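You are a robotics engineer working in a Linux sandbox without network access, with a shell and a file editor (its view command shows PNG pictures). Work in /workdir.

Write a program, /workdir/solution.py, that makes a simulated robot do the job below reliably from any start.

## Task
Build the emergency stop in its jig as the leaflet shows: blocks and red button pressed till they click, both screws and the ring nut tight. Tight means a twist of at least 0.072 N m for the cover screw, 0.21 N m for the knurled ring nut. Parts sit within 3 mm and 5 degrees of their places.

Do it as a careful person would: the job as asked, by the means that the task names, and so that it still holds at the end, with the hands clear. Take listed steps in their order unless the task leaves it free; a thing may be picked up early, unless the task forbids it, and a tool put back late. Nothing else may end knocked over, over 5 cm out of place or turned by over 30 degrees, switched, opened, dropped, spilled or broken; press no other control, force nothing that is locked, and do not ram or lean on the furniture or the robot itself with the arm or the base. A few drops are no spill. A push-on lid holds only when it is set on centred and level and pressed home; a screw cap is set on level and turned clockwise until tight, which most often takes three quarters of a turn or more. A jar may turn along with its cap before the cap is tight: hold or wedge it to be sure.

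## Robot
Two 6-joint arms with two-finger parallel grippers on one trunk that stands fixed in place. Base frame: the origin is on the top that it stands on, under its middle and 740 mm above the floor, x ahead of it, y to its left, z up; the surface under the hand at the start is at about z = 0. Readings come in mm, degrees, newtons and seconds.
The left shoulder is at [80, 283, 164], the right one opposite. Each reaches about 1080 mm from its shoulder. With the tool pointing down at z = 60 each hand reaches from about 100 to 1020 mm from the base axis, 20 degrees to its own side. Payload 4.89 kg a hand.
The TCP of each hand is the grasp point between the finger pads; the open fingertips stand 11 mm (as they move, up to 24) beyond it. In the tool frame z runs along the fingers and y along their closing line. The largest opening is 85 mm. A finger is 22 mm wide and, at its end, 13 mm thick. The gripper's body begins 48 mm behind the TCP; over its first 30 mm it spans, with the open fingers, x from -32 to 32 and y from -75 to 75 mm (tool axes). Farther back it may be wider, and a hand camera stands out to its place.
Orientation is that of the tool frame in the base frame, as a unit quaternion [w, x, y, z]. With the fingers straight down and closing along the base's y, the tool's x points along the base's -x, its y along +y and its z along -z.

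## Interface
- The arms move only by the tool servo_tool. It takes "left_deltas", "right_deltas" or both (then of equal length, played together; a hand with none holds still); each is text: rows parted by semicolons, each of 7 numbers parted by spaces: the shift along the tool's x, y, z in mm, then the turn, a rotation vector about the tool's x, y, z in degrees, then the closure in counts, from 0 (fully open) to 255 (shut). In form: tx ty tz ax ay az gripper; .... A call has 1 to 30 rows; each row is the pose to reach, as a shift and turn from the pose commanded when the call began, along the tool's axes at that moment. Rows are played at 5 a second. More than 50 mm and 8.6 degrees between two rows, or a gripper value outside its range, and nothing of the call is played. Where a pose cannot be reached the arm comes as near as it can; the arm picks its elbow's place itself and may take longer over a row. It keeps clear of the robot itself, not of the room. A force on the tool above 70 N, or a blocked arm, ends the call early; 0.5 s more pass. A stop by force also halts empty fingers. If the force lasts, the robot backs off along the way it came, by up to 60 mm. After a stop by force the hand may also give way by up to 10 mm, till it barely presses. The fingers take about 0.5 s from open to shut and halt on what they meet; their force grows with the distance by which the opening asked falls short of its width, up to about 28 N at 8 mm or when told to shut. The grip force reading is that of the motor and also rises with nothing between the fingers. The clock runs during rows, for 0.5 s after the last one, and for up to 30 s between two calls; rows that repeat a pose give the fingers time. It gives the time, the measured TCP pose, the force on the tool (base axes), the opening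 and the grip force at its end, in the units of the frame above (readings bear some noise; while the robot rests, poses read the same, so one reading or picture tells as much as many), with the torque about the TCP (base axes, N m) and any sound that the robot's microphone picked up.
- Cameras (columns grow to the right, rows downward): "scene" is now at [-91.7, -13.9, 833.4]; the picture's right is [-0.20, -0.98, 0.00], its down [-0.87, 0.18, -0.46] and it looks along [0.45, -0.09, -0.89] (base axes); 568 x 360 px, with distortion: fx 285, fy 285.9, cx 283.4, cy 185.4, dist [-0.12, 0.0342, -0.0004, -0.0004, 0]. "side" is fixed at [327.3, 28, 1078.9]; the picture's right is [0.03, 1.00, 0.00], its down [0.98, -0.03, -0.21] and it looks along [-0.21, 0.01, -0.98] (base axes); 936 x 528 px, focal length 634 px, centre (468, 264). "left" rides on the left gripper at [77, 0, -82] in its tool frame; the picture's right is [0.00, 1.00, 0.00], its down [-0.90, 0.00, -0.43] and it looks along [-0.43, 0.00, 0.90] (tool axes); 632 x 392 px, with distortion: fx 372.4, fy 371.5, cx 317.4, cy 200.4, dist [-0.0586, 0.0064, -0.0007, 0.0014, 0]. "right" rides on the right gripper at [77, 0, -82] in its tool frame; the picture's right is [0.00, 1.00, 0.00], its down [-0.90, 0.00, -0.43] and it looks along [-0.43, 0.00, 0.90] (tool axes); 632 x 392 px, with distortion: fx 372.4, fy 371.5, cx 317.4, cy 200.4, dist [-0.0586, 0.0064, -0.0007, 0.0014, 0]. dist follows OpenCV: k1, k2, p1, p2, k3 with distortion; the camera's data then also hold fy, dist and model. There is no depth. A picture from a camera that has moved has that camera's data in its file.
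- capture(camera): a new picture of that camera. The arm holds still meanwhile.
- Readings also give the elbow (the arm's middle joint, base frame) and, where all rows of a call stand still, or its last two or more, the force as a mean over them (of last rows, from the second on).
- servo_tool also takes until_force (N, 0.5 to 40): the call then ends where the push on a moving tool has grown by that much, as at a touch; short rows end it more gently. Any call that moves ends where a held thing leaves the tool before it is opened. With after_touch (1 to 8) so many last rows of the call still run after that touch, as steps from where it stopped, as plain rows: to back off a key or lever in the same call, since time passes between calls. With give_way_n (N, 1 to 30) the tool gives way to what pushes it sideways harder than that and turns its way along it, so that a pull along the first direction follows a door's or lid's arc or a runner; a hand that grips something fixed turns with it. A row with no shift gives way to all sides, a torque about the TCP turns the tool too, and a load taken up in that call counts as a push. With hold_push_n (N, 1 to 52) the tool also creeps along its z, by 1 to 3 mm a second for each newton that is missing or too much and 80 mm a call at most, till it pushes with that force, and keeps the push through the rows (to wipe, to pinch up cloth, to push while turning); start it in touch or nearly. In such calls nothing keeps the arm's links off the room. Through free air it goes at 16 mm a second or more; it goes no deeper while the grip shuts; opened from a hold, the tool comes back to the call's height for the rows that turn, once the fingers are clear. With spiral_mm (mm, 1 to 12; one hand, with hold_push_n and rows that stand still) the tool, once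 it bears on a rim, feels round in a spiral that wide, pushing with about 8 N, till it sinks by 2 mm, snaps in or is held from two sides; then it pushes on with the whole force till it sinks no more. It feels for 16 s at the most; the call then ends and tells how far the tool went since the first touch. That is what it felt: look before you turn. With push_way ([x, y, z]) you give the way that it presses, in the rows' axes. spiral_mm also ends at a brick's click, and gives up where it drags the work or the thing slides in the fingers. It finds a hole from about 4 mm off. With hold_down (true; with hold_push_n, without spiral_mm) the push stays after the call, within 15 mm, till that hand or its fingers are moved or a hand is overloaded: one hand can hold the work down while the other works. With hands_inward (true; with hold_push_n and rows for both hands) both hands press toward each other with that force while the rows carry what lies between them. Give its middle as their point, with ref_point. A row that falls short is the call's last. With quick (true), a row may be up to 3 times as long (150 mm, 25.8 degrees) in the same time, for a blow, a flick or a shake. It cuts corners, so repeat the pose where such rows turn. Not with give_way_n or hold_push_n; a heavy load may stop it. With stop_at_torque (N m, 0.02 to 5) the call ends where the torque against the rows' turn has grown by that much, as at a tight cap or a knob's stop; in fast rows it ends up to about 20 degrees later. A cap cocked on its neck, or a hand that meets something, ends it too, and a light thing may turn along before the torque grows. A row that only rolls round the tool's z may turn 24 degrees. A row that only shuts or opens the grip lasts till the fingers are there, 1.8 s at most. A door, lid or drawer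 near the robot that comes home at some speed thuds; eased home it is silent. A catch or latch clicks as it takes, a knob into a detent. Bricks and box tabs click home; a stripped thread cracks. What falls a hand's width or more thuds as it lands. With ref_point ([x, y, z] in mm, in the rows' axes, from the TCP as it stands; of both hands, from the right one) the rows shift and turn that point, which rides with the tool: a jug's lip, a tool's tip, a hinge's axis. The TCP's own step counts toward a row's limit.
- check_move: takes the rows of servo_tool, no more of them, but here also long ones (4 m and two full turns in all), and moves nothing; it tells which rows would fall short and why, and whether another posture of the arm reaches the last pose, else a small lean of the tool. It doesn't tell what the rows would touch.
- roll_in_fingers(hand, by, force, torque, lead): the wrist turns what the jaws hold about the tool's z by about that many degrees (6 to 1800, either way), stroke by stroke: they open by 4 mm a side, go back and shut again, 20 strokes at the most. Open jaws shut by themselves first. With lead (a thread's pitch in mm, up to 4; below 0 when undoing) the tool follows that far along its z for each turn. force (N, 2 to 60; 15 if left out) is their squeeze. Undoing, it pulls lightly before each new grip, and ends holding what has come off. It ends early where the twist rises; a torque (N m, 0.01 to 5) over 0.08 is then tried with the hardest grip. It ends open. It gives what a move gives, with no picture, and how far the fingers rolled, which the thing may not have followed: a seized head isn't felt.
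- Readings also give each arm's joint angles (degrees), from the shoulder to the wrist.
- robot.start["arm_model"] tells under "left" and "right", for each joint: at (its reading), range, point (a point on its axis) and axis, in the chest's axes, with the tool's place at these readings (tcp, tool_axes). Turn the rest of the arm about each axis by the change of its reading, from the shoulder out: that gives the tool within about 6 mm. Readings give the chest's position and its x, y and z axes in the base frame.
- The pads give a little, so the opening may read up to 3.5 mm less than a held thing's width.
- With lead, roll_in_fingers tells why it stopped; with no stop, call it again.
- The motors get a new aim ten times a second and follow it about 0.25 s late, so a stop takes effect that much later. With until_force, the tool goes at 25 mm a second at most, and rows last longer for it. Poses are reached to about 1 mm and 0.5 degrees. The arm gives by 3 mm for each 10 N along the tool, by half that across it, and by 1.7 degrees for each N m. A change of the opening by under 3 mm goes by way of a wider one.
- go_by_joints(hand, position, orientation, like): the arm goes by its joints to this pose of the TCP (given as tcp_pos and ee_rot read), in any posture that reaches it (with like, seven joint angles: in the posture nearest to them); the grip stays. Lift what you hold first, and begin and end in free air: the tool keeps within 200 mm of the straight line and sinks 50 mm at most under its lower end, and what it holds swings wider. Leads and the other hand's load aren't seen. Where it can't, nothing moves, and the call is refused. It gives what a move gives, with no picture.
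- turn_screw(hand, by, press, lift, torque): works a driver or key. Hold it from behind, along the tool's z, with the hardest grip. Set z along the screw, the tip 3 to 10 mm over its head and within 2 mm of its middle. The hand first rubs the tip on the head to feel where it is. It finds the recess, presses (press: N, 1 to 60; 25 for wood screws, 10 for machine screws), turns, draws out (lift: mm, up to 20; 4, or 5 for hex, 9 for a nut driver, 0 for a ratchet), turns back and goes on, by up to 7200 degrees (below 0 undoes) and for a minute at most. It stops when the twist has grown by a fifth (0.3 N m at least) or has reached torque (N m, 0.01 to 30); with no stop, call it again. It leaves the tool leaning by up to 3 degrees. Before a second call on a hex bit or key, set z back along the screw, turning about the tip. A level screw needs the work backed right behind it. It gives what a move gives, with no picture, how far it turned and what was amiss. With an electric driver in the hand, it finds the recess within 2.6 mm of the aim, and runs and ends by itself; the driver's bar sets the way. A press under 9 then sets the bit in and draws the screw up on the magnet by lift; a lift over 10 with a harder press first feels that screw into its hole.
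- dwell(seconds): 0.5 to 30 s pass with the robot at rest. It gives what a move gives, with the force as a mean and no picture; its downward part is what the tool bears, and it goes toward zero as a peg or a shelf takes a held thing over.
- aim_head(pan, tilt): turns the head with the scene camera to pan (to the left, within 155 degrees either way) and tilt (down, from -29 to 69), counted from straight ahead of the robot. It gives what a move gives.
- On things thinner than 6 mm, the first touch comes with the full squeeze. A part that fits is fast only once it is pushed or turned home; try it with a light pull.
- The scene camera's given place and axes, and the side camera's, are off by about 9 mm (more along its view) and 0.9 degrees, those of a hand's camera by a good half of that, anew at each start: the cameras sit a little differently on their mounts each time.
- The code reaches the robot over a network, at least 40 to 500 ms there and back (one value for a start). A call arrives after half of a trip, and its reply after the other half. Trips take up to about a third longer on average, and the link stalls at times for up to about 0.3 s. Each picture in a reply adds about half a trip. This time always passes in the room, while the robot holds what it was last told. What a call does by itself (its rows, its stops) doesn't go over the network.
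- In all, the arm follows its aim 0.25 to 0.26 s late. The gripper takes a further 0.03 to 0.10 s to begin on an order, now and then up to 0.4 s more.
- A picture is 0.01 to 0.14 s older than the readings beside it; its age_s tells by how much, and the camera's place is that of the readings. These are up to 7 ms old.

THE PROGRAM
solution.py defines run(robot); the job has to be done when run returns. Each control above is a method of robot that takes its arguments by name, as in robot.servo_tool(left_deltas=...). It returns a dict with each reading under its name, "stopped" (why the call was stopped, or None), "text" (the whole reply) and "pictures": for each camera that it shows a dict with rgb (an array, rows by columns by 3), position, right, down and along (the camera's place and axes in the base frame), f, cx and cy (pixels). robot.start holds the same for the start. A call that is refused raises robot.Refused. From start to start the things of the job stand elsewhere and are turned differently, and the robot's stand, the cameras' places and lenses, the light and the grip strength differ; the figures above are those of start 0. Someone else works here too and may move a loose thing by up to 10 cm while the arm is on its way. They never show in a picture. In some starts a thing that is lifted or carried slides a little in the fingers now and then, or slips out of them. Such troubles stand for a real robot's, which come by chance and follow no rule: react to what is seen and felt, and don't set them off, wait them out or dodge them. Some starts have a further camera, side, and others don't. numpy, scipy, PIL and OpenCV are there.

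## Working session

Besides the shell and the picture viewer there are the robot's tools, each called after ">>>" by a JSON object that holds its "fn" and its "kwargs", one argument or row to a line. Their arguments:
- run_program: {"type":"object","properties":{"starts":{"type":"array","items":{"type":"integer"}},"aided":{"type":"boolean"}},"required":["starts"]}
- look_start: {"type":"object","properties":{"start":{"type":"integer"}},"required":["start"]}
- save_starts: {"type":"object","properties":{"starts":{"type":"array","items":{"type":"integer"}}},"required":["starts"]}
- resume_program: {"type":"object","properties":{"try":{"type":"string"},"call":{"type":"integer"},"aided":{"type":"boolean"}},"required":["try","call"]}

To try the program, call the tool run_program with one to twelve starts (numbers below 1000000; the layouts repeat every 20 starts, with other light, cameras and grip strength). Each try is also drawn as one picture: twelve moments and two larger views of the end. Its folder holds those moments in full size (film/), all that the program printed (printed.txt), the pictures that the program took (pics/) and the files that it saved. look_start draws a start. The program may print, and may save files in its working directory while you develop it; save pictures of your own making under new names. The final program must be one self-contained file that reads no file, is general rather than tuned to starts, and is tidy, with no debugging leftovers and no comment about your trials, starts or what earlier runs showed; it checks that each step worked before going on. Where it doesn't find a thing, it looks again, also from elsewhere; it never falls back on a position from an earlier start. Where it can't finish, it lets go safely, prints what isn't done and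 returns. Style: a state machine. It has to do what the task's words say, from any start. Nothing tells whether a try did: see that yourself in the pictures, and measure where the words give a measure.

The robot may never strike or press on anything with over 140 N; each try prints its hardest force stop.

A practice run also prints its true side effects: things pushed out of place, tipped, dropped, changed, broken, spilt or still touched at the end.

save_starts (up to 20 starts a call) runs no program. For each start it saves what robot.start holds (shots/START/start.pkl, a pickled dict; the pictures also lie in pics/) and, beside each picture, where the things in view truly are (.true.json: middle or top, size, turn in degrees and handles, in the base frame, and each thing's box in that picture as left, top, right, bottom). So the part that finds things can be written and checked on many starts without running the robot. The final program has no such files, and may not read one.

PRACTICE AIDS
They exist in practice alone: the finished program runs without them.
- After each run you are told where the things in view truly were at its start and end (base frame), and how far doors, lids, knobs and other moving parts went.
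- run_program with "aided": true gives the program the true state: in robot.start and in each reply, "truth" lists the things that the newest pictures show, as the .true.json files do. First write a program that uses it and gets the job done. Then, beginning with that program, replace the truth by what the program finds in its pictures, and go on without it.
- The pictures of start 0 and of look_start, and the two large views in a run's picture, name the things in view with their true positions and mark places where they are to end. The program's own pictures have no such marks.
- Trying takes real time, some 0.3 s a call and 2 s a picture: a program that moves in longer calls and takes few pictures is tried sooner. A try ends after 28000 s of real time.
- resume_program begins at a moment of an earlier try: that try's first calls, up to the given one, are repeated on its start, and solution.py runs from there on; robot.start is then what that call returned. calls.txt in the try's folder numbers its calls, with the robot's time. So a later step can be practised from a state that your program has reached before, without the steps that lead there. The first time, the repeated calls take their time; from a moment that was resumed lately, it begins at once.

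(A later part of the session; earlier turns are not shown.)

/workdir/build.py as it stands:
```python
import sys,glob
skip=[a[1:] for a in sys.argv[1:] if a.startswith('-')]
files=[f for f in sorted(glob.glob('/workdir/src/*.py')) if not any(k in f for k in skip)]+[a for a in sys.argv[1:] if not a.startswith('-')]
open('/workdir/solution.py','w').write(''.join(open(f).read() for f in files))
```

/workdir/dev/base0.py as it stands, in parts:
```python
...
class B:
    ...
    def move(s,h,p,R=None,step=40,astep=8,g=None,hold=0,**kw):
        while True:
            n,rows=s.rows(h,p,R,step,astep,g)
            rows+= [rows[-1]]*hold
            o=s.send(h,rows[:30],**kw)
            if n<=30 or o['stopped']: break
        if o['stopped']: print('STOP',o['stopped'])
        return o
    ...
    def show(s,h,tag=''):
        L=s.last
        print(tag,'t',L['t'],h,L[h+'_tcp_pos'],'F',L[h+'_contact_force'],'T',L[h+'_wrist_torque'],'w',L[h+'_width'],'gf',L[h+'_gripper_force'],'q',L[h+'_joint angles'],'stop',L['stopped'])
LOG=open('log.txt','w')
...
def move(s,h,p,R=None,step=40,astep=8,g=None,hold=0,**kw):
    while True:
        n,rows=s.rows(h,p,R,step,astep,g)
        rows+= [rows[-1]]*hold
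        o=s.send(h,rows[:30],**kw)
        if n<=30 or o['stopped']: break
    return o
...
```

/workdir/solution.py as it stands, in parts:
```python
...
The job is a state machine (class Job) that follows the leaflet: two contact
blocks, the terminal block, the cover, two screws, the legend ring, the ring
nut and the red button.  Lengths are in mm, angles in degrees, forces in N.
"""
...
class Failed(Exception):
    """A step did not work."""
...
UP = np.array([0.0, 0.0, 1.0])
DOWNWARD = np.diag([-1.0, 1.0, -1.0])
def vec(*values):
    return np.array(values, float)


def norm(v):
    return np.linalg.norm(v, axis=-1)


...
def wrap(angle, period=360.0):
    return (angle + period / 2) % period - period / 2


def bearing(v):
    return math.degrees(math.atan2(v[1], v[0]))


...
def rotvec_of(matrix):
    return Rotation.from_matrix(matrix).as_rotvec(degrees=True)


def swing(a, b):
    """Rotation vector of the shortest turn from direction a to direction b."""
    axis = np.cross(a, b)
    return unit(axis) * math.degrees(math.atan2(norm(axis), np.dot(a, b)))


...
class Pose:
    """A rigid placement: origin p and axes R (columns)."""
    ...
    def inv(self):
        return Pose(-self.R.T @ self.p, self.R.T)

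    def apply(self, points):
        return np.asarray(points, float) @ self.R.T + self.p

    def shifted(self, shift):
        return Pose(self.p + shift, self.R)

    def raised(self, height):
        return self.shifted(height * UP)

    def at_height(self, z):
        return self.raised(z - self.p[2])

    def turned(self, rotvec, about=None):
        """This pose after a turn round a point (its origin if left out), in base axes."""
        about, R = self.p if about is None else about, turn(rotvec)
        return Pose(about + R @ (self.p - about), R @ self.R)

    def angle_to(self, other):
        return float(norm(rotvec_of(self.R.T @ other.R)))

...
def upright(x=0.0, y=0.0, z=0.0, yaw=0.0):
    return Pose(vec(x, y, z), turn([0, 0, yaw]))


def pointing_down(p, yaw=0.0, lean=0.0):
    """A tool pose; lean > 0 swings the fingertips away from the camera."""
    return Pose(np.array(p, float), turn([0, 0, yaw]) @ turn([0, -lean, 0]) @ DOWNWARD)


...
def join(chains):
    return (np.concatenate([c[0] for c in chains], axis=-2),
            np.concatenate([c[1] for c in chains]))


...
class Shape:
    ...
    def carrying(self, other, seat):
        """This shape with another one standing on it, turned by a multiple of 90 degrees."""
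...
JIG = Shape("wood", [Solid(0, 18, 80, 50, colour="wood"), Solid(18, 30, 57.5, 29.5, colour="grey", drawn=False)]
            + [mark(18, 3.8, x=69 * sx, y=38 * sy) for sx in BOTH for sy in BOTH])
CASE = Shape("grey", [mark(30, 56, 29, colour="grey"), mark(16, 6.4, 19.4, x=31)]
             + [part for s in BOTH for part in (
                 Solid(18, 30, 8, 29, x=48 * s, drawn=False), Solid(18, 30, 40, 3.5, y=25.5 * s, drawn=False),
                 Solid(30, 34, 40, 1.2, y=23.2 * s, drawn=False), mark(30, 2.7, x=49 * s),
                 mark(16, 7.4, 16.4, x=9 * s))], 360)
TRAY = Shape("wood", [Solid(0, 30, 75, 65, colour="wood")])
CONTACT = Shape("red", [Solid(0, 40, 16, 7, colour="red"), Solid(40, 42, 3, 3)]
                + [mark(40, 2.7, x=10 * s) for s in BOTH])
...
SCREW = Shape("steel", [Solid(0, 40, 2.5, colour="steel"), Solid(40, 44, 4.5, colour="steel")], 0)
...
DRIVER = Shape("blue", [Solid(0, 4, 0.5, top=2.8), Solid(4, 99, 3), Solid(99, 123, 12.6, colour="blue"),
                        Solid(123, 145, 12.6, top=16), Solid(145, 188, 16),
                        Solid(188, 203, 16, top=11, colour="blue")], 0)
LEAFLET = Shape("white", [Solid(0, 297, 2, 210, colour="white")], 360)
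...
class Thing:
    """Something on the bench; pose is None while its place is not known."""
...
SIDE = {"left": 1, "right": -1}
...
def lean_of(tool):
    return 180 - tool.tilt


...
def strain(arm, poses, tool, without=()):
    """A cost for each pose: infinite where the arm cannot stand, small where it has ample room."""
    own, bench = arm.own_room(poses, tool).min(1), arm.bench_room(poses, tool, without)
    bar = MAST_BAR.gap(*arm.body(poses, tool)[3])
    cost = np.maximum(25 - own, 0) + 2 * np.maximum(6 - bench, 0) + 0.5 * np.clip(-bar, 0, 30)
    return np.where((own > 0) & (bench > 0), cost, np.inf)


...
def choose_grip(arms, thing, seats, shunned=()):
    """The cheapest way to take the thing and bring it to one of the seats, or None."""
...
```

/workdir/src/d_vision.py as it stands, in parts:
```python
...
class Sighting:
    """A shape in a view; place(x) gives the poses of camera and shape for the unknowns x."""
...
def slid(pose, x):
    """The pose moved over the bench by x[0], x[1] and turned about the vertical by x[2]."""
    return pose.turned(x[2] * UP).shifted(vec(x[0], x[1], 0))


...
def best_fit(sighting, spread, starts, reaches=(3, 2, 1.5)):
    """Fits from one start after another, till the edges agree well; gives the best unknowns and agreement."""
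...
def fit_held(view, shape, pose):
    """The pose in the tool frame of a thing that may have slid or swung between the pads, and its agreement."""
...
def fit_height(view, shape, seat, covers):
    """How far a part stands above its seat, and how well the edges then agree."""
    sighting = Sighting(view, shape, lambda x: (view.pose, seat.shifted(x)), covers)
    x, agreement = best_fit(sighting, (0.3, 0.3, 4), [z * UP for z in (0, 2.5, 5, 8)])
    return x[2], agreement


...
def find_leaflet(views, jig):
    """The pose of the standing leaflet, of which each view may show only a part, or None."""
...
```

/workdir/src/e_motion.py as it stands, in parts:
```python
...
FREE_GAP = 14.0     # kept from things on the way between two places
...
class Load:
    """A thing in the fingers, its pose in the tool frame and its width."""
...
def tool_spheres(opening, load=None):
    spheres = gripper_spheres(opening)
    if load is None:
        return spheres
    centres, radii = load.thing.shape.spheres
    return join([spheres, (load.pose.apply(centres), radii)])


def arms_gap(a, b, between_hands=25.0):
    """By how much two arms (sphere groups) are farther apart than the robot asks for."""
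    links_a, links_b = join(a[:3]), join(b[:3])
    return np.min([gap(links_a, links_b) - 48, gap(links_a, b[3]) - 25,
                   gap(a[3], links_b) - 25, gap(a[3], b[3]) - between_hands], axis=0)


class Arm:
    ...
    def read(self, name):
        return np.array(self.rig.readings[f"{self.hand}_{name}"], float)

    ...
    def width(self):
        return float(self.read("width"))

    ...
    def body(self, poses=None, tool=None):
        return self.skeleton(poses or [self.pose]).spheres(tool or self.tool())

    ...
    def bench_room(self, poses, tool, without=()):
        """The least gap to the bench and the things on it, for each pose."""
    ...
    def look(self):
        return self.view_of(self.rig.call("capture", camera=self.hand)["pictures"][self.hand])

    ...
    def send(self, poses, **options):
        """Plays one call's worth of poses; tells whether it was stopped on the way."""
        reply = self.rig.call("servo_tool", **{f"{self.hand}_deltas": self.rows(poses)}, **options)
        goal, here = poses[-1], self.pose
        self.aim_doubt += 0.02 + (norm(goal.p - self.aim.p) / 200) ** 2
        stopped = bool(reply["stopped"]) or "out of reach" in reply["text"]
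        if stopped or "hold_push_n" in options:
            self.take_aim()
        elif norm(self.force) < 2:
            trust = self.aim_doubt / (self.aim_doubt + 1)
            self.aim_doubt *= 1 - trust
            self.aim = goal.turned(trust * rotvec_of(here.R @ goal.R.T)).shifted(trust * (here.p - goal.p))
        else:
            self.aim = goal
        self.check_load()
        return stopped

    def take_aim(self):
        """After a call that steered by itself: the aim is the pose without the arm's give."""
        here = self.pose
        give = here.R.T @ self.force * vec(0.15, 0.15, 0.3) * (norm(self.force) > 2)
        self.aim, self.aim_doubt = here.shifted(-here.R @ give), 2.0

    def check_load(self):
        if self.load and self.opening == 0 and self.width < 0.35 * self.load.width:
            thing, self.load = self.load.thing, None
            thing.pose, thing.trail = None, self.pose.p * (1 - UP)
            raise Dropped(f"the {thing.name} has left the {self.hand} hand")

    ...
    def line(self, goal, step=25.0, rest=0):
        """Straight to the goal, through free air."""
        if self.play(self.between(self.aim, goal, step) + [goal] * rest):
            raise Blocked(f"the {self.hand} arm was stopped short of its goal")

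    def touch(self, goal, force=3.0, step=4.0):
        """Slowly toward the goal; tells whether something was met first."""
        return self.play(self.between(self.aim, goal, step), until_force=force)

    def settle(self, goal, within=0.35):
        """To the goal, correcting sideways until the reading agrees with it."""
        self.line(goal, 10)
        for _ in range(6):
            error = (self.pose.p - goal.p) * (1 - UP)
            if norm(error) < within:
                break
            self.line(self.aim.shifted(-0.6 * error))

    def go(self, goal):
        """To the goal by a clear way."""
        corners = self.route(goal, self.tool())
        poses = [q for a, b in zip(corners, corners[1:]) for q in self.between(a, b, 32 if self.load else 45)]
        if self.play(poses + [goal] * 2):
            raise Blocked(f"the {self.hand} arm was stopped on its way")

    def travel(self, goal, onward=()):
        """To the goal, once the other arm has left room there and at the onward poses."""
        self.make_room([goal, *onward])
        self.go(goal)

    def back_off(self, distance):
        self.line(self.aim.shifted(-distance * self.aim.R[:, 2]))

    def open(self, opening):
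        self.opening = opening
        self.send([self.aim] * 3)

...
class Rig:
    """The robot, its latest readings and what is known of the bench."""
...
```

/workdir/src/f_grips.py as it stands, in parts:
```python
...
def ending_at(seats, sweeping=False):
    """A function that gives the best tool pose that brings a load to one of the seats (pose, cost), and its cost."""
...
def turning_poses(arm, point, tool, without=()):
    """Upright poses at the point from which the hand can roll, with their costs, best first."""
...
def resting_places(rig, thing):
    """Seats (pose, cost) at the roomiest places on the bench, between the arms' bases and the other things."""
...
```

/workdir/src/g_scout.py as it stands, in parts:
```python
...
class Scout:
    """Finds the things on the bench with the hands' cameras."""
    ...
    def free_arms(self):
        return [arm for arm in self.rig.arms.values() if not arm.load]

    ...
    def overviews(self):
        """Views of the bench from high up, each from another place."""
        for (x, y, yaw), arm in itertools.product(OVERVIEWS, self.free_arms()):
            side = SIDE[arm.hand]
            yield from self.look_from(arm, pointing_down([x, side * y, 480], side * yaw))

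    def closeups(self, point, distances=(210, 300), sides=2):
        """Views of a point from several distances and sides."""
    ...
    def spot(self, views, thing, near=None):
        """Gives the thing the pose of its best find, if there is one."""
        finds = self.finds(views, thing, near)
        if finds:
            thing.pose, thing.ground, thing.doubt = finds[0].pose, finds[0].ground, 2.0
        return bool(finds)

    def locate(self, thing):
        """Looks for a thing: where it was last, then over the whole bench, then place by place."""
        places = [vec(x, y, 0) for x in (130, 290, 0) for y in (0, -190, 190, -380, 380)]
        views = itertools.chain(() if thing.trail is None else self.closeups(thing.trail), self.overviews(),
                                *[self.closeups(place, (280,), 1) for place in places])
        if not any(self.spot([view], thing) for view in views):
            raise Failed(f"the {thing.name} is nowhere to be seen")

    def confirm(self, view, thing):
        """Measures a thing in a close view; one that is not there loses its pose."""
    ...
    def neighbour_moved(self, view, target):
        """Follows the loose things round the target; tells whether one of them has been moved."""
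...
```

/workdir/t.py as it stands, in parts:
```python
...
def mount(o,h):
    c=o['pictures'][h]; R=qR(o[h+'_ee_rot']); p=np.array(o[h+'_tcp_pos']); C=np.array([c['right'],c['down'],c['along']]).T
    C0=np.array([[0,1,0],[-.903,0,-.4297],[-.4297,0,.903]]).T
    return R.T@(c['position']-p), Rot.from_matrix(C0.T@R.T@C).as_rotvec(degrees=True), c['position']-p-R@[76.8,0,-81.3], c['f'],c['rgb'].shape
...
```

```bash
cd /workdir && cat > src/h_hands.py <<'EOF'


# ---------------------------------------------------------------- handling

@dataclass
class Seat:
    """Where a part goes, in the case's frame, and what it meets on the way there."""
    pose: Pose
    rim: float              # it bears this far above the seat if it misses the opening
    hover: float            # from this far above the seat it is lined up
    push: float             # how hard it is pressed in
    clicks: bool = False
    thread: float = 0.0     # it stops this far above the seat till it is screwed down


class Hands:
    """Takes things, sets them down and fits them into the case."""

    def __init__(self, rig, scout, case):
        self.rig, self.scout, self.case = rig, scout, case

    def take(self, thing, ending):
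        """Picks the thing up so that it can be brought to its end; gives the grip, or None if there is none."""
        shunned = []
        for _ in range(8):
            if thing.pose is None:
                self.scout.locate(thing)
            grip, planned = choose_grip(self.scout.free_arms(), thing, ending, shunned), thing.pose
            if grip is None:
                return None
            arm = grip.arm
            arm.opening = grip.opening
            if not succeeds(arm.travel, grip.hover, [grip.tool]):
                shunned.append(grip)
                continue
            view = arm.look()
            self.scout.confirm(view, thing)
            if (thing.pose is None or norm(thing.middle - planned.apply(thing.shape.middle)) > 5
                    or thing.pose.angle_to(planned) > 8 or self.scout.neighbour_moved(view, thing)):
                continue
            if self.grasp(thing, replace(grip, tool=thing.pose @ planned.inv() @ grip.tool)):
                return grip
            shunned.append(grip)
        raise Failed(f"the {thing.name} could not be picked up")

    def grasp(self, thing, grip):
        """From the hover down to the thing and up again with it; tells whether it is in the hand."""
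        arm = grip.arm
        if self.close_on(arm, thing, grip.tool, grip.width, grip.tool.inv() @ thing.pose):
            arm.line(arm.aim.raised(45), 10)
            return True
        arm.open(grip.opening)
        arm.line(grip.hover)
        return False

    @staticmethod
    def close_on(arm, thing, tool, width, held):
        """Feels its way to the tool pose and shuts; tells whether the fingers have met that width."""
        near = tool.shifted(-8 * tool.R[:, 2])
        if arm.touch(near, 4):
            return False
        arm.settle(near)
        if arm.touch(arm.aim.shifted(8 * tool.R[:, 2]), 4, 2):
            return False
        miss = tool.inv().apply(arm.pose.p) * (1, 0, 1)
        arm.open(0)
        if not -3.5 < arm.width - width < 2.5:
            return False
        arm.load = Load(thing, held.shifted(-miss), arm.width, tool)
        return True

    def fetch(self, thing, ending):
        """Like take, but a thing that lies badly is first set down elsewhere."""
        for _ in range(3):
            grip = self.take(thing, ending)
            if grip:
                return grip
            grip = self.take(thing, ending_at(resting_places(self.rig, thing)))
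            if grip is None:
                break
            self.set_down(grip.arm, grip.end @ grip.arm.load.pose)
            thing.ground = 0.0
        raise Failed(f"no hand can bring the {thing.name} to its place")

    @staticmethod
    def measure_load(arm):
        """Looks how the thing sits in the fingers; gives the view."""
        view, load = arm.look(), arm.load
        arm.check_load()
        load.pose = fit_held(view, load.thing.shape, load.pose)[0]
        return view

    def set_down(self, arm, pose):
        """Brings the load to this pose, lowers it till it bears and lets go."""
        arm.travel((pose @ arm.load.pose.inv()).raised(45))
        self.measure_load(arm)
        end = pose @ arm.load.pose.inv()
        if not arm.touch(end.raised(8)):
            arm.touch(end.raised(-4), step=1.5)
        self.let_go(arm)

    @staticmethod
    def let_go(arm, back=50.0):
        load, arm.load = arm.load, None
        load.thing.pose = arm.pose @ load.pose
        arm.open(load.width + 9)
        arm.back_off(back)

    def line_up(self, arm):
        """Measures the load and the case in one picture; gives the case's pose as this hand sees it."""
        view, load = self.measure_load(arm), arm.load
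        held = Thing(load.thing.name, load.thing.shape, view.tool @ load.pose)
        sighting = Sighting(view, self.case.shape, lambda x: (view.pose, slid(self.case.pose, x)), [held])
        x, agreement = best_fit(sighting, (0.4, 0.4, 0.3), [np.zeros(3)])
        return slid(self.case.pose, x) if agreement > 0.4 else self.case.pose

    def insert(self, arm, seat, place):
        """Lowers the load into its seat (place: the seat's pose, turned the way that the hand holds it)."""
        clicks = self.rig.clicks

        def height():
            return (arm.pose @ arm.load.pose).p[2] - seat.pose.p[2] - seat.thread

        arm.travel((self.case.pose @ place @ arm.load.pose.inv()).raised(seat.hover))
        for _ in range(4):
            end = self.line_up(arm) @ place @ arm.load.pose.inv()
            arm.line(end.raised(seat.hover))
            if not arm.touch(end.raised(seat.rim + 3)):
                arm.settle(end.raised(seat.rim + 3))
                arm.touch(arm.aim.at_height(end.p[2] + seat.thread - 3 - 0.4 * seat.push), seat.push, 1.5)
            if height() > 2.5 and self.rig.clicks == clicks:
                arm.feel_in(max(seat.push, 9))
            if seat.clicks and self.rig.clicks == clicks and height() < 3:
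                arm.touch(arm.aim.raised(-12), 2 * seat.push, 1)
            if self.rig.clicks > clicks if seat.clicks else height() < 2.5:
                return
            arm.line(arm.aim.at_height(end.p[2] + seat.hover), 6)
        raise Failed(f"the {arm.load.thing.name} does not go into its place")

    def stand_over(self, point, opening):
        """Brings an open hand upright to the point, with room to roll; gives the arm and its pose."""
        tool = tool_spheres(opening)
        options = [(cost, arm, pose) for arm in self.scout.free_arms()
                   for pose, cost in turning_poses(arm, point, tool)[:2]]
        for _, arm, pose in sorted(options, key=lambda option: option[0]):
            arm.opening = opening
            if succeeds(arm.travel, pose.raised(45), [pose.turned(a * UP) for a in (-90, 0, 90)]):
                if not arm.touch(pose.raised(3), 4):
                    return arm, pose
                arm.line(pose.raised(45))
        raise Failed("no hand can stand upright over the thread")

    def screw_down(self, name, point, width, turns, torque, lead=0.0):
        """Rolls a screw or nut down with the fingers, till the twist reaches the torque."""
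        arm, pose = self.stand_over(point, width + 10)
        options = {"lead": lead} if lead else {}
        for _ in range(turns + 3):
            arm.settle(pose)
            reply = self.rig.call("roll_in_fingers", hand=arm.hand, by=360, force=15, torque=torque, **options)
            arm.take_aim()
            arm.open(width + 10)
            if reply["stopped"]:
                break
        arm.line(pose.raised(55))
        if "twist" not in str(reply["stopped"]):
            raise Failed(f"the {name} does not get tight")
        return arm
EOF
cat > src/i_driver.py <<'EOF'


# ------------------------------------------------------------- screwdriver

FROM_BEHIND = Pose(vec(0, 0, 181.5), np.diag([1.0, -1.0, -1.0]))     # the driver in the hand that works it
HANDLE = 33.0
STAND_OFF = 85.0        # from this far back a hand closes in on the driver in the other one
SCREW_TWIST = 0.15


class Screwdriver:
    """One hand lifts the driver from the bench, the other takes it from behind and works it."""

    def __init__(self, hands, thing, heads):
        self.hands, self.rig, self.thing, self.heads = hands, hands.rig, thing, heads
        self.lifted = None      # the load as it came off the bench
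        self.home = thing.pose

    @property
    def holder(self):
        return next((arm for arm in self.rig.arms.values() if arm.load and arm.load.thing is self.thing), None)

    def meeting(self, lifter, load):
        """The lifting hand's best pose for passing the driver on, and its cost."""
        worker, tool = lifter.partner, tool_spheres(HANDLE + 18)
        behind = [pointing_down([x, y, z], yaw - 90 * SIDE[worker.hand], 45) for x in (220, 300, 380)
                  for y in (-90, 0, 90) for z in (260, 340) for yaw in (0, 30, -30)]
        across = [q @ FROM_BEHIND @ load.pose.inv() for q in behind]
        costs = np.array([0.03 * norm(q.p - lifter.aim.p) + 2 * max(lean_of(q) - 50, 0) for q in across])
        for arm, poses in ((worker, behind), (lifter, across)):
            costs += np.max([strain(arm, [q.shifted(-back * q.R[:, 2]) for q in poses], tool, [self.thing])
                             for back in (0, STAND_OFF)], axis=0)
        room = np.minimum(arms_gap(worker.body(behind, tool), lifter.body(across, tool), -5),
                          lifter.bench_room(across, tool_spheres(HANDLE, load)) - 2 * FREE_GAP)
        costs += np.where(room > 5, 3 * np.maximum(12 - room, 0), np.inf)
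        return across[np.argmin(costs)], costs.min()

    def hold(self):
        """Gets the driver into the hand that is to work it; gives that arm."""
        if self.holder is None:
            self.lift()
        if self.holder.load.pose.R[2, 2] > -0.9:
            self.pass_on(self.holder, self.meeting(self.holder, self.holder.load)[0], FROM_BEHIND, HANDLE)
        return self.holder

    def lift(self):
        tool, work = tool_spheres(HANDLE), {}
        for arm in self.rig.arms.values():
            options = [turning_poses(arm, head + FROM_BEHIND.p, tool) for head in self.heads]
            work[arm] = 0.2 * sum(o[0][1] for o in options) if all(options) else np.inf

        def ending(arm, load):
            if work[arm.partner] == np.inf or abs(load.pose.R[2, 2]) > 0.3:
                return None, np.inf
            end, cost = self.meeting(arm, load)
            return end, cost + work[arm.partner]

        arm = self.hands.fetch(self.thing, ending).arm
        self.lifted = replace(arm.load)

    def pass_on(self, giver, meeting, held, width):
        """Passes the driver to the other hand, which is to hold it at the pose held."""
        taker = giver.partner
        taker.opening = width + 18
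        giver.travel(meeting)
        self.hands.measure_load(giver)
        tool = giver.pose @ giver.load.pose @ held.inv()
        back = tool.shifted(-STAND_OFF * tool.R[:, 2])
        taker.go(back)
        if not self.hands.close_on(taker, self.thing, tool, width, held):
            taker.open(width + 18)
            taker.line(back)
            raise Failed("the driver could not be passed from hand to hand")
        load, giver.load = giver.load, None
        giver.open(load.width + 22)
        giver.back_off(STAND_OFF)
        self.hands.measure_load(taker)

    def put_back(self):
        """Lays the driver down where it was found."""
        if self.holder is None:
            if self.thing.pose is None:
                self.hands.scout.locate(self.thing)
            middle = self.home.apply(DRIVER.middle)
            if norm(self.thing.middle - middle) < 25 and self.thing.pose.angle_to(self.home) < 15:
                return
            self.hands.fetch(self.thing, ending_at([(self.home, 0)]))
        elif self.holder.load.pose.R[2, 2] < -0.9:
            worker, held = self.holder, self.lifted.pose
            meeting = self.meeting(worker.partner, self.lifted)[0] @ held @ worker.load.pose.inv()
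            self.pass_on(worker, meeting, held, self.lifted.width)
        self.hands.set_down(self.holder, self.home)

    def twist(self, arm):
        """The clockwise torque that the hand gives, as a mean of several readings."""
        torques = []
        for _ in range(5):
            self.rig.call("dwell", seconds=0.5)
            torques.append(arm.read("wrist_torque")[2])
        return float(np.mean(torques))

    def tighten(self, head):
        """Turns a screw (head: the top of its head, in the case's frame) till it is tight."""
        arm, case = self.hold(), self.hands.case

        def tool_at(point, yaw):
            """The pose with the tip at the point and the TCP right above it."""
            tip = arm.load.pose.p
            return pointing_down(point + norm(tip) * UP, yaw) @ Pose(0 * UP, turn(swing(tip, UP)))

        options = turning_poses(arm, case.pose.apply(head) + FROM_BEHIND.p, tool_spheres(HANDLE))
        if not options:
            raise Failed("the driver cannot be brought over the screw")
        yaw = options[0][0].yaw + 180
        arm.travel(tool_at(case.pose.apply(head) + 22 * UP, yaw + 50), [options[0][0].turned(-90 * UP)])
        idle = self.twist(arm)
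        for attempt in range(4):
            point = self.hands.line_up(arm).apply(head)
            arm.settle(tool_at(point + 5 * UP, yaw + 50))
            if arm.touch(arm.aim.raised(-12), 3, 1) and self.turn(arm, idle, attempt > 0):
                arm.line(arm.aim.raised(25), 6)
                return
            arm.line(arm.aim.raised(12), 6)
            arm.line(tool_at(point + 12 * UP, yaw + 50))
        raise Failed("the driver gets no hold in the screw")

    def turn(self, arm, idle, search):
        """With the tip on the head: presses and turns clockwise; tells whether the twist has got there."""
        if search:
            arm.feel_in(9, 2)
        pressing = {"hold_push_n": 9, "push_way": list(-arm.aim.R[2])}
        start, left, slack = arm.aim, 140.0, True
        while left > 0:
            steps = np.arange(1, 31) * 2.0 if slack else np.arange(1, 3) * 2.0
            options = {"stop_at_torque": 0.07} if slack else {}
            slack &= not arm.send([arm.aim.turned(-a * UP) for a in steps[steps <= left + 2]], **pressing, **options)
            left = 140 - start.angle_to(arm.aim) - 2
            twist = self.twist(arm) - idle
            slack &= twist < 0.05
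            if twist > SCREW_TWIST:
                return True
        return False
EOF
cat > src/j_job.py <<'EOF'


# --------------------------------------------------------------------- job

class Step(Enum):
    SURVEY = "finding the jig"
    CALIBRATE = "calibrating the hand cameras"
    INVENTORY = "finding the parts"
    FIRST_CONTACT = "the first contact block"
    SECOND_CONTACT = "the second contact block"
    TERMINAL = "the terminal block"
    COVER = "the cover"
    FIRST_SCREW = "setting in the first screw"
    RUN_FIRST_SCREW = "running the first screw down"
    SECOND_SCREW = "setting in the second screw"
    RUN_SECOND_SCREW = "running the second screw down"
    TIGHTEN_FIRST_SCREW = "tightening the first screw"
    TIGHTEN_SECOND_SCREW = "tightening the second screw"
    RETURN_DRIVER = "putting the screwdriver back"
    RING = "the legend ring"
    NUT = "setting on the ring nut"
    TIGHTEN_NUT = "tightening the ring nut"
    BUTTON = "the red button"
    INSPECT = "the last look at the switch"
    DONE = "done"


PARTS = {   # name: (shape, seat)
    "first contact block": (CONTACT, Seat(upright(9, 0, 10, 90), rim=6, hover=52, push=12, clicks=True)),
    "second contact block": (CONTACT, Seat(upright(-9, 0, 10, 90), rim=6, hover=52, push=12, clicks=True)),
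    "terminal block": (TERMINAL, Seat(upright(31, 0, 10, 90), rim=6, hover=52, push=12, clicks=True)),
    "cover": (COVER, Seat(upright(z=30), rim=4, hover=40, push=10)),
    "first screw": (SCREW, Seat(upright(49, 0, 24), rim=40, hover=54, push=4, thread=5)),
    "second screw": (SCREW, Seat(upright(-49, 0, 24), rim=40, hover=54, push=4, thread=5)),
    "legend ring": (RING, Seat(upright(z=64), rim=16, hover=32, push=4)),
    "ring nut": (NUT, Seat(upright(z=68), rim=12, hover=28, push=5, thread=4.5)),
    "red button": (BUTTON, Seat(upright(z=67.5), rim=12.5, hover=28, push=16, clicks=True)),
}
ATTEMPTS = 4
FINGER_TWIST, NUT_TWIST = 0.06, 0.3


class Job:
    """The state machine: a step that fails is tried again after the hands have been made safe."""

    def __init__(self, robot):
        self.jig, self.case = Thing("jig", JIG), Thing("case", CASE)
        self.tray, self.driver = Thing("tray", TRAY), Thing("screwdriver", DRIVER)
        self.parts = {name: Thing(name, shape) for name, (shape, _) in PARTS.items()}
        self.rig = Rig(robot, [self.jig, self.case, self.tray, self.driver, *self.parts.values()])
        self.scout = Scout(self.rig)
        self.hands = Hands(self.rig, self.scout, self.case)
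        self.screwdriver, self.views = None, []
        self.step = Step.SURVEY

    def act(self):
        """Does the work of the present step."""
        action, *arguments = {
            Step.SURVEY: (self.survey,),
            Step.CALIBRATE: (self.calibrate,),
            Step.INVENTORY: (self.inventory,),
            Step.FIRST_CONTACT: (self.fit, "first contact block"),
            Step.SECOND_CONTACT: (self.fit, "second contact block"),
            Step.TERMINAL: (self.fit, "terminal block"),
            Step.COVER: (self.fit, "cover"),
            Step.FIRST_SCREW: (self.fit, "first screw"),
            Step.RUN_FIRST_SCREW: (self.run_down, "first screw"),
            Step.SECOND_SCREW: (self.fit, "second screw"),
            Step.RUN_SECOND_SCREW: (self.run_down, "second screw"),
            Step.TIGHTEN_FIRST_SCREW: (self.tighten_screw, "first screw"),
            Step.TIGHTEN_SECOND_SCREW: (self.tighten_screw, "second screw"),
            Step.RETURN_DRIVER: (self.return_driver,),
            Step.RING: (self.fit, "legend ring"),
            Step.NUT: (self.fit, "ring nut"),
            Step.TIGHTEN_NUT: (self.tighten_nut,),
            Step.BUTTON: (self.fit, "red button"),
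            Step.INSPECT: (self.inspect,),
        }[self.step]
        action(*arguments)

    def run(self):
        steps, failures = list(Step), 0
        while self.step is not Step.DONE and failures < ATTEMPTS:
            try:
                self.act()
            except Failed as failure:
                print(f"Trouble with {self.step.value}: {failure}")
                failures += 1
                self.make_safe()
            else:
                self.step, failures = steps[steps.index(self.step) + 1], 0
        self.withdraw()
        if self.step is Step.DONE:
            print("The emergency stop is built.")
        else:
            print("Not done: " + ", ".join(step.value for step in steps[steps.index(self.step):-1]) + ".")

    def make_safe(self):
        """Empties the hands: what they hold goes back to where it was taken."""
        for arm in self.rig.arms.values():
            try:
                if arm.load and arm.load.thing is self.driver:
                    self.screwdriver.put_back()
                elif arm.load:
                    self.hands.set_down(arm, arm.load.origin @ arm.load.pose)
            except Failed as failure:
                print(f"Trouble with emptying the {arm.hand} hand: {failure}")

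    def withdraw(self):
        """Lets go of everything and takes the hands up, clear of the work."""
        for arm in self.rig.arms.values():
            try:
                if arm.load:
                    arm.touch(arm.aim.at_height(0))
                    self.hands.let_go(arm)
                arm.opening = max(arm.opening, 30.0)
                if arm.aim.p[2] < 250:
                    arm.go(arm.aim.at_height(250))
            except Failed as failure:
                print(f"Trouble with withdrawing the {arm.hand} hand: {failure}")

    # The steps.

    def survey(self):
        for arm in self.rig.arms.values():
            arm.line(arm.aim.at_height(430), 40)
        self.views = []
        for view in self.scout.overviews():
            self.views.append(view)
            if len(self.views) >= 4 and self.scout.spot(self.views, self.jig) and self.place_leaflet(15.0):
                self.rig.floor, self.jig.doubt = 70.0, 15.0
                return
        raise Failed("the jig or the leaflet is nowhere to be seen")

    def place_leaflet(self, doubt):
        pose = find_leaflet(self.views, self.jig)
        if pose is not None:
            back = pose.turned(180 * UP, pose.apply(LEAFLET.solids[0].z1 * UP))
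            self.rig.things[:] = [t for t in self.rig.things if t.shape is not LEAFLET]
            self.rig.things += [Thing("leaflet", LEAFLET, side, doubt=doubt) for side in (pose, back)]
        return pose is not None

    def calibrate(self):
        (self.jig.pose, ways), (_, others) = [self.scout.calibrate(arm, self.jig) for arm in self.rig.arms.values()]
        (one, _), (other, _) = max(zip(ways, others), key=lambda pair: pair[0][1] + pair[1][1])
        self.case.pose = one.turned(wrap(other.yaw - one.yaw) / 2 * UP).shifted((other.p - one.p) / 2)
        self.jig.doubt = 0.0

    def inventory(self):
        self.place_leaflet(5.0)
        things = [t for t in (self.tray, self.driver, *self.parts.values()) if t.shape is not SCREW]
        for thing in things:
            if thing.pose is None:
                self.scout.spot(self.views, thing)
        for thing in things:
            if thing.pose is None:
                self.scout.locate(thing)
        for screw in (t for t in self.parts.values() if t.shape is SCREW and t.pose is None):
            screw.trail = self.tray.middle
            if not self.scout.spot(self.views[-1:], screw):
                self.scout.locate(screw)
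        self.rig.floor, self.views = 0.0, []

    def fit(self, name):
        """Takes a part, sets it into its place and lets go."""
        part, seat = self.parts[name], PARTS[name][1]
        if part not in self.rig.things:     # it is in already: only the check is left
            return self.check_seated(name)
        if part.pose is None:
            self.scout.locate(part)
        yaws = range(0, 360, int(part.shape.period) or 30)
        seats = [(self.case.pose @ seat.pose @ upright(yaw=yaw), 0.0) for yaw in yaws]
        if part.shape is RING:      # its lettering keeps its direction if it can
            seats = [(q, 60.0) for q, _ in seats] + [(Pose(seats[0][0].p, turn(part.pose.yaw * UP)), 0.0)]
        grip = self.hands.fetch(part, ending_at([(q.raised(seat.thread + 1), c) for q, c in seats], seat.thread > 0))
        arm = grip.arm
        yaw = (self.case.pose.inv() @ grip.end @ arm.load.pose).yaw - seat.pose.yaw
        self.hands.insert(arm, seat, seat.pose @ upright(yaw=yaw - wrap(yaw, 180) if part.shape.period else yaw))
        self.rig.things.remove(part)
        self.case.shape = self.case.shape.carrying(part.shape, seat.pose)
        self.hands.let_go(arm)
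        if not seat.thread:
            self.check_seated(name, arm)

    def check_seated(self, name, arm=None):
        """Looks whether a part stands at the height of its seat."""
        shape, seat = PARTS[name]
        place = self.case.pose @ seat.pose
        views = itertools.chain([arm.look()] if arm else [], self.scout.closeups(place.apply(shape.middle), (170, 220)))
        for view in views:
            height, agreement = fit_height(view, shape, place, [self.case])
            if agreement > 0.45 and abs(height) < 2:
                return
        raise Failed(f"the {name} is not seen in its seat")

    def run_down(self, name):
        point = self.case.pose.apply(PARTS[name][1].pose.apply(65.3 * UP))
        self.check_seated(name, self.hands.screw_down(name, point, 9, 7, FINGER_TWIST))

    def tighten_screw(self, name):
        heads = {n: seat.pose.apply(44 * UP) for n, (shape, seat) in PARTS.items() if shape is SCREW}
        if self.screwdriver is None:
            self.screwdriver = Screwdriver(self.hands, self.driver, self.case.pose.apply(list(heads.values())))
        self.screwdriver.tighten(heads[name])

    def return_driver(self):
        self.screwdriver.put_back()

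    def tighten_nut(self):
        point = self.case.pose.apply(PARTS["ring nut"][1].pose.apply(29 * UP))
        self.check_seated("ring nut", self.hands.screw_down("ring nut", point, 32, 4, NUT_TWIST, lead=1.5))

    def inspect(self):
        for name in ("cover", "first screw", "second screw", "red button"):
            self.check_seated(name)


def run(robot):
    Job(robot).run()
EOF
python3 - <<'EOF'
M='/workdir/src/e_motion.py'
s=open(M).read()
s=s.replace('''    def settle(self, goal''','''    def feel_in(self, push, width=4.0):
        """Presses down and feels round in a spiral for the opening."""
        self.send([self.aim] * 2, hold_push_n=push, spiral_mm=width, push_way=list(-self.aim.R[2]))

    def settle(self, goal''')
open(M,'w').write(s)
EOF
cat > dev/harness.py <<'EOF'


# ---- development harness
import pickle,time,traceback,os,sys
np.set_printoptions(precision=1,suppress=True,linewidth=200)
LOG=open('log.txt','w'); T0=time.time(); N=[0]; PIC=[0]; JOB=[None]; TRUTH={}
def log(*a):
    import builtins; builtins.print(*a,file=LOG,flush=True)
_print=print
def print(*a): _print(*a); log('PRINT',*a)
def tyaw(q): return round(bearing((turn(-swing(-UP,q.R[:,2]))@q.R@DOWNWARD)[:,0]))
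def extra(o):
    skip=('left_','right_','chest','head','t:','left joints','right joints','taken','truth')
    return ' | '.join(l[:260] for l in o['text'].split('\n') if l and not l.startswith(skip))
_call=Rig.call
def call(self,control,**kw):
    N[0]+=1
    try: o=_call(self,control,**kw)
    except Blocked as e: log('  REFUSED',e,kw); raise
    h=kw.get('hand') or kw.get('camera') or next((h for h in SIDE if h+'_deltas' in kw),None)
    if control=='capture':
        PIC[0]+=1; a=self.arms[h]
        pickle.dump(dict(hand=h,picture=o['pictures'][h],truth=o.get('truth'),mount=(a.mount.p,a.mount.R),load=a.load and (a.load.thing.name,a.load.pose.p,a.load.pose.R),readings={k:v for k,v in self.readings.items() if k not in('pictures','truth','arm_model')}),open(f'p{PIC[0]:03d}.pkl','wb'))
        TRUTH['now']=o.get('truth') or []
        log(f'  #{N[0]} pic p{PIC[0]:03d} {h}')
    elif h:
        a=self.arms[h]; q=a.pose; opt={k:v for k,v in kw.items() if not k.endswith('deltas') and k not in('hand','push_way')}
        log(f"  #{N[0]} t{o['t']:.0f} {control[:5]} {h[0]} n{kw.get(h+'_deltas','').count(';')+1} {q.p} y{tyaw(q)} l{lean_of(q):.1f} F{a.force} w{a.width} g{a.read('gripper_force'):.0f}",opt or '',extra(o))
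    return o
Rig.call=call
NAMES={'contact':'contact block','terminal':'terminal block','cover':'switch cover','screw ':'cover screw','ring nut':'nut','legend':'legend','button':'button','screwdriver':'driver'}
def truth_of(name,near):
    key=next((v for k,v in NAMES.items() if k in name+' '),name)
    C=[t for t in TRUTH.get('now',[]) if key in t['name'] and not(key=='screw' and 'driver' in t['name'])]
    if not C: return ''
    t=min(C,key=lambda t:norm(np.array(t['centre'])-near)); return f"TRUE {np.array(t['centre'])} y{t['yaw']} t{t.get('tilt')} err {near-np.array(t['centre'])}"
def wrapfn(owner,name,after):
    f=getattr(owner,name) if owner else globals()[name]
    def g(*a,**k):
        r=f(*a,**k); after(r,*a,**k); return r
    if owner: setattr(owner,name,g)
    else: globals()[name]=g
def _spot(r,self,views,thing,near=None): log(' spot',thing.name,r and (thing.middle,round(thing.pose.yaw),round(thing.pose.tilt)))
wrapfn(Scout,'spot',_spot)
def _finds(r,self,views,thing,near=None):
    if near is None or r==[] and False: log('  finds',thing.name,[(round(f.overlap,2),round(f.agreement,2)) for f in r[:3]])
wrapfn(Scout,'finds',_finds)
def _conf(r,self,view,thing): log(' confirm',thing.name,thing.pose and f'{thing.middle} y{thing.pose.yaw:.1f} t{thing.pose.tilt:.0f} {truth_of(thing.name,thing.middle)}')
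wrapfn(Scout,'confirm',_conf)
wrapfn(Scout,'neighbour_moved',lambda r,*a: r and log(' NEIGHBOUR MOVED'))
def _held(r,view,shape,pose):
    t=view.arm.load.thing; w=view.tool@r[0]
    log(f' held {t.name} d{r[0].apply(shape.middle)-pose.apply(shape.middle)} rot{rotvec_of(r[0].R@pose.R.T)} a{r[1]:.2f} at{r[0].p} tilt {w.tilt:.1f}',truth_of(t.name,w.apply(shape.middle)))
wrapfn(None,'fit_held',_held)
wrapfn(None,'fit_height',lambda r,*a: log(f' height {r[0]:.1f} a{r[1]:.2f}'))
wrapfn(Hands,'line_up',lambda r,self,arm: log(' case',np.round(r.p-self.case.pose.p,2).tolist(),round(r.yaw-self.case.pose.yaw,2)))
def _grip(g,arms,thing,*a): log(' grip',thing.name,g and f'{g.arm.hand} y{tyaw(g.tool)} l{lean_of(g.tool):.0f} w{g.width} o{g.opening} c{g.cost:.0f} end {g.end.p} y{tyaw(g.end)} l{lean_of(g.end):.0f}')
wrapfn(None,'choose_grip',_grip)
wrapfn(Screwdriver,'twist',lambda r,self,arm: log(f' twist {r:.3f} F{arm.force}',[t['yaw'] for t in self.rig.readings.get('truth',[]) if 'cover screw' in t['name']]))
wrapfn(Scout,'calibrate',lambda r,self,arm,jig: log(' calib',arm.hand,arm.mount.p,r[0].p,[(round(q.yaw,1),round(a,2)) for q,a in r[1]]))
_succeeds=succeeds
def succeeds(move,*a):
    try: move(*a)
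    except Blocked as e: log('  blocked:',e); return False
    return True
SHAPES=dict(JIG=JIG,CASE=CASE,TRAY=TRAY,CONTACT=CONTACT,TERMINAL=TERMINAL,COVER=COVER,SCREW=SCREW,RING=RING,NUT=NUT,BUTTON=BUTTON,DRIVER=DRIVER,LEAFLET=LEAFLET)
CLASSES=[Pose,Solid,Shape,Thing,View,Load,Arm,Rig,Scout,Hands,Screwdriver,Job]
class Pk(pickle.Pickler):
    def persistent_id(s,o):
        for k,v in SHAPES.items():
            if o is v: return k
        for c in CLASSES:
            if o is c: return c.__name__
        if isinstance(o,Step): return 'Step.'+o.name
        if o is JOB[0].rig.robot: return 'robot'
def load_job(f,robot):
    class U(pickle.Unpickler):
        def persistent_load(s,k): return robot if k=='robot' else eval(k)
    return U(open(f,'rb')).load()
_act=Job.act
def act(self):
    log(f"STEP {self.step.name} call {N[0]} t{self.rig.readings['t']:.0f} real {time.time()-T0:.0f}")
    if self.step.name==globals().get('STOP_AT'): raise SystemExit
    if not self.views:
        r=self.rig.readings; self.rig.readings={k:v for k,v in r.items() if k!='pictures'}
        Pk(open(f'job_{N[0]:04d}_{self.step.name}.pkl','wb')).dump(self)
    _act(self)
Job.act=act
def run(robot):
    if globals().get('RESUME'):
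        job=load_job(RESUME,robot); job.rig.readings.update(robot.start); N[0]=int(os.path.basename(RESUME).split('_')[1])
    else: job=Job(robot); pickle.dump(robot.start,open('start.pkl','wb'))
    JOB[0]=job
    try: job.run()
    except SystemExit: pass
    except Exception: log(traceback.format_exc()); _print(traceback.format_exc()[-400:])
    log(f"END call {N[0]} t{job.rig.readings['t']:.0f} real {time.time()-T0:.0f}")
EOF
python3 build.py dev/harness.py && python3 -m pyflakes solution.py 2>/dev/null | head; python3 -c "import ast;ast.parse(open('/workdir/solution.py').read())"
```

```text
(no output)
```

>>> {"fn": "run_program", "kwargs": {
  "starts": [6,2],
  "aided": true
}}

```text
start 6: the program ran to its end; ended at 316 s after 145 calls; force stops 0; side effects: none; picture: runs/033_start6/film.png
truly, at the start (base frame, mm): switch cover middle [268.0, 245.0, 25.0], turned 172.0 degrees; legend ring middle [158.0, -165.0, 44.0], turned -90.0 degrees; contact block middle [226.0, 78.0, 21.0], turned -53.0 degrees; contact block middle [278.0, 158.0, 21.0], turned 64.0 degrees; terminal block middle [302.0, -1.0, 20.0], turned -77.0 degrees; knurled ring nut middle [157.0, -239.0, 36.0], turned 103.0 degrees; mushroom button middle [95.0, -245.0, 38.0], turned 90.0 degrees; leaflet middle [514.0, 145.0, 133.0], turned -77.0 degrees; cross screwdriver middle [253.0, -224.0, 15.0], turned -110.0 degrees; switch case middle [130.0, 49.0, 20.0], turned -90.0 degrees
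truly, at the end (base frame, mm): switch cover middle [130.0, 50.0, 55.0], turned 90.0 degrees; legend ring middle [158.0, -165.0, 44.0], turned -90.0 degrees; contact block middle [130.0, 59.0, 31.0], turned -90.0 degrees; contact block middle [130.0, 41.0, 31.0], turned 90.0 degrees; terminal block middle [130.0, 19.0, 30.0], turned 90.0 degrees; cover screw middle [90.0, -150.0, 27.0], turned 90.0 degrees; cover screw middle [90.0, -190.0, 27.0], turned 90.0 degrees; knurled ring nut middle [157.0, -239.0, 36.0], turned 103.0 degrees; mushroom button middle [95.0, -245.0, 38.0], turned 90.0 degrees; switch case middle [130.0, 49.0, 20.0], turned -90.0 degrees; cross screwdriver middle [253.0, -224.0, 15.0], turned -110.0 degrees; leaflet middle [514.0, 145.0, 133.0], turned -77.0 degrees
Trouble with setting in the first screw: no hand can bring the first screw to its place
Trouble with setting in the first screw: no hand can bring the first screw to its place
Trouble with setting in the first screw: no hand can bring the first screw to its place
Trouble with setting in the first screw: no hand can bring the first screw to its place
Not done: setting in the first screw, running the first screw down, setting in the second screw, running the second screw down, tightening the first screw, tightening the second screw, putting the screwdriver back, the legend ring, setting on the ring nut, tightening the ring nut, the red button, the last look at the switch.

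start 2: the program ran to its end; ended at 269 s after 135 calls; force stops 0; side effects: none; picture: runs/033_start2/film.png
truly, at the start (base frame, mm): switch cover middle [32.0, -181.0, 25.0], turned 91.0 degrees; legend ring middle [142.0, 165.0, 44.0], turned 90.0 degrees; contact block middle [287.0, -156.0, 21.0], turned 77.0 degrees; contact block middle [-49.0, -133.0, 21.0], turned 75.0 degrees; terminal block middle [265.0, -93.0, 20.0], turned -158.0 degrees; cover screw middle [210.0, 150.0, 27.0], turned -90.0 degrees; cover screw middle [210.0, 190.0, 27.0], turned -90.0 degrees; knurled ring nut middle [141.0, 256.0, 36.0], turned -96.0 degrees; mushroom button middle [205.0, 245.0, 38.0], turned -90.0 degrees
truly, at the end (base frame, mm): switch cover middle [171.0, -51.0, 55.0], turned 90.0 degrees; legend ring middle [142.0, 165.0, 44.0], turned 90.0 degrees; contact block middle [170.0, -42.0, 31.0], turned 90.0 degrees; contact block middle [170.0, -60.0, 31.0], turned 90.0 degrees; terminal block middle [170.0, -20.0, 30.0], turned -90.0 degrees; cover screw middle [210.0, 150.0, 27.0], turned -90.0 degrees; cover screw middle [210.0, 190.0, 27.0], turned -90.0 degrees; knurled ring nut middle [141.0, 256.0, 36.0], turned -96.0 degrees; mushroom button middle [205.0, 245.0, 38.0], turned -90.0 degrees; switch case middle [170.0, -49.0, 20.0], turned 90.0 degrees; cross screwdriver middle [57.0, 198.0, 15.0], turned 78.0 degrees; leaflet middle [-196.0, -12.0, 133.0], turned 90.0 degrees
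Trouble with setting in the first screw: no hand can bring the first screw to its place
Trouble with setting in the first screw: no hand can bring the first screw to its place
Trouble with setting in the first screw: no hand can bring the first screw to its place
Trouble with setting in the first screw: no hand can bring the first screw to its place
Not done: setting in the first screw, running the first screw down, setting in the second screw, running the second screw down, tightening the first screw, tightening the second screw, putting the screwdriver back, the legend ring, setting on the ring nut, tightening the ring nut, the red button, the last look at the switch.
```

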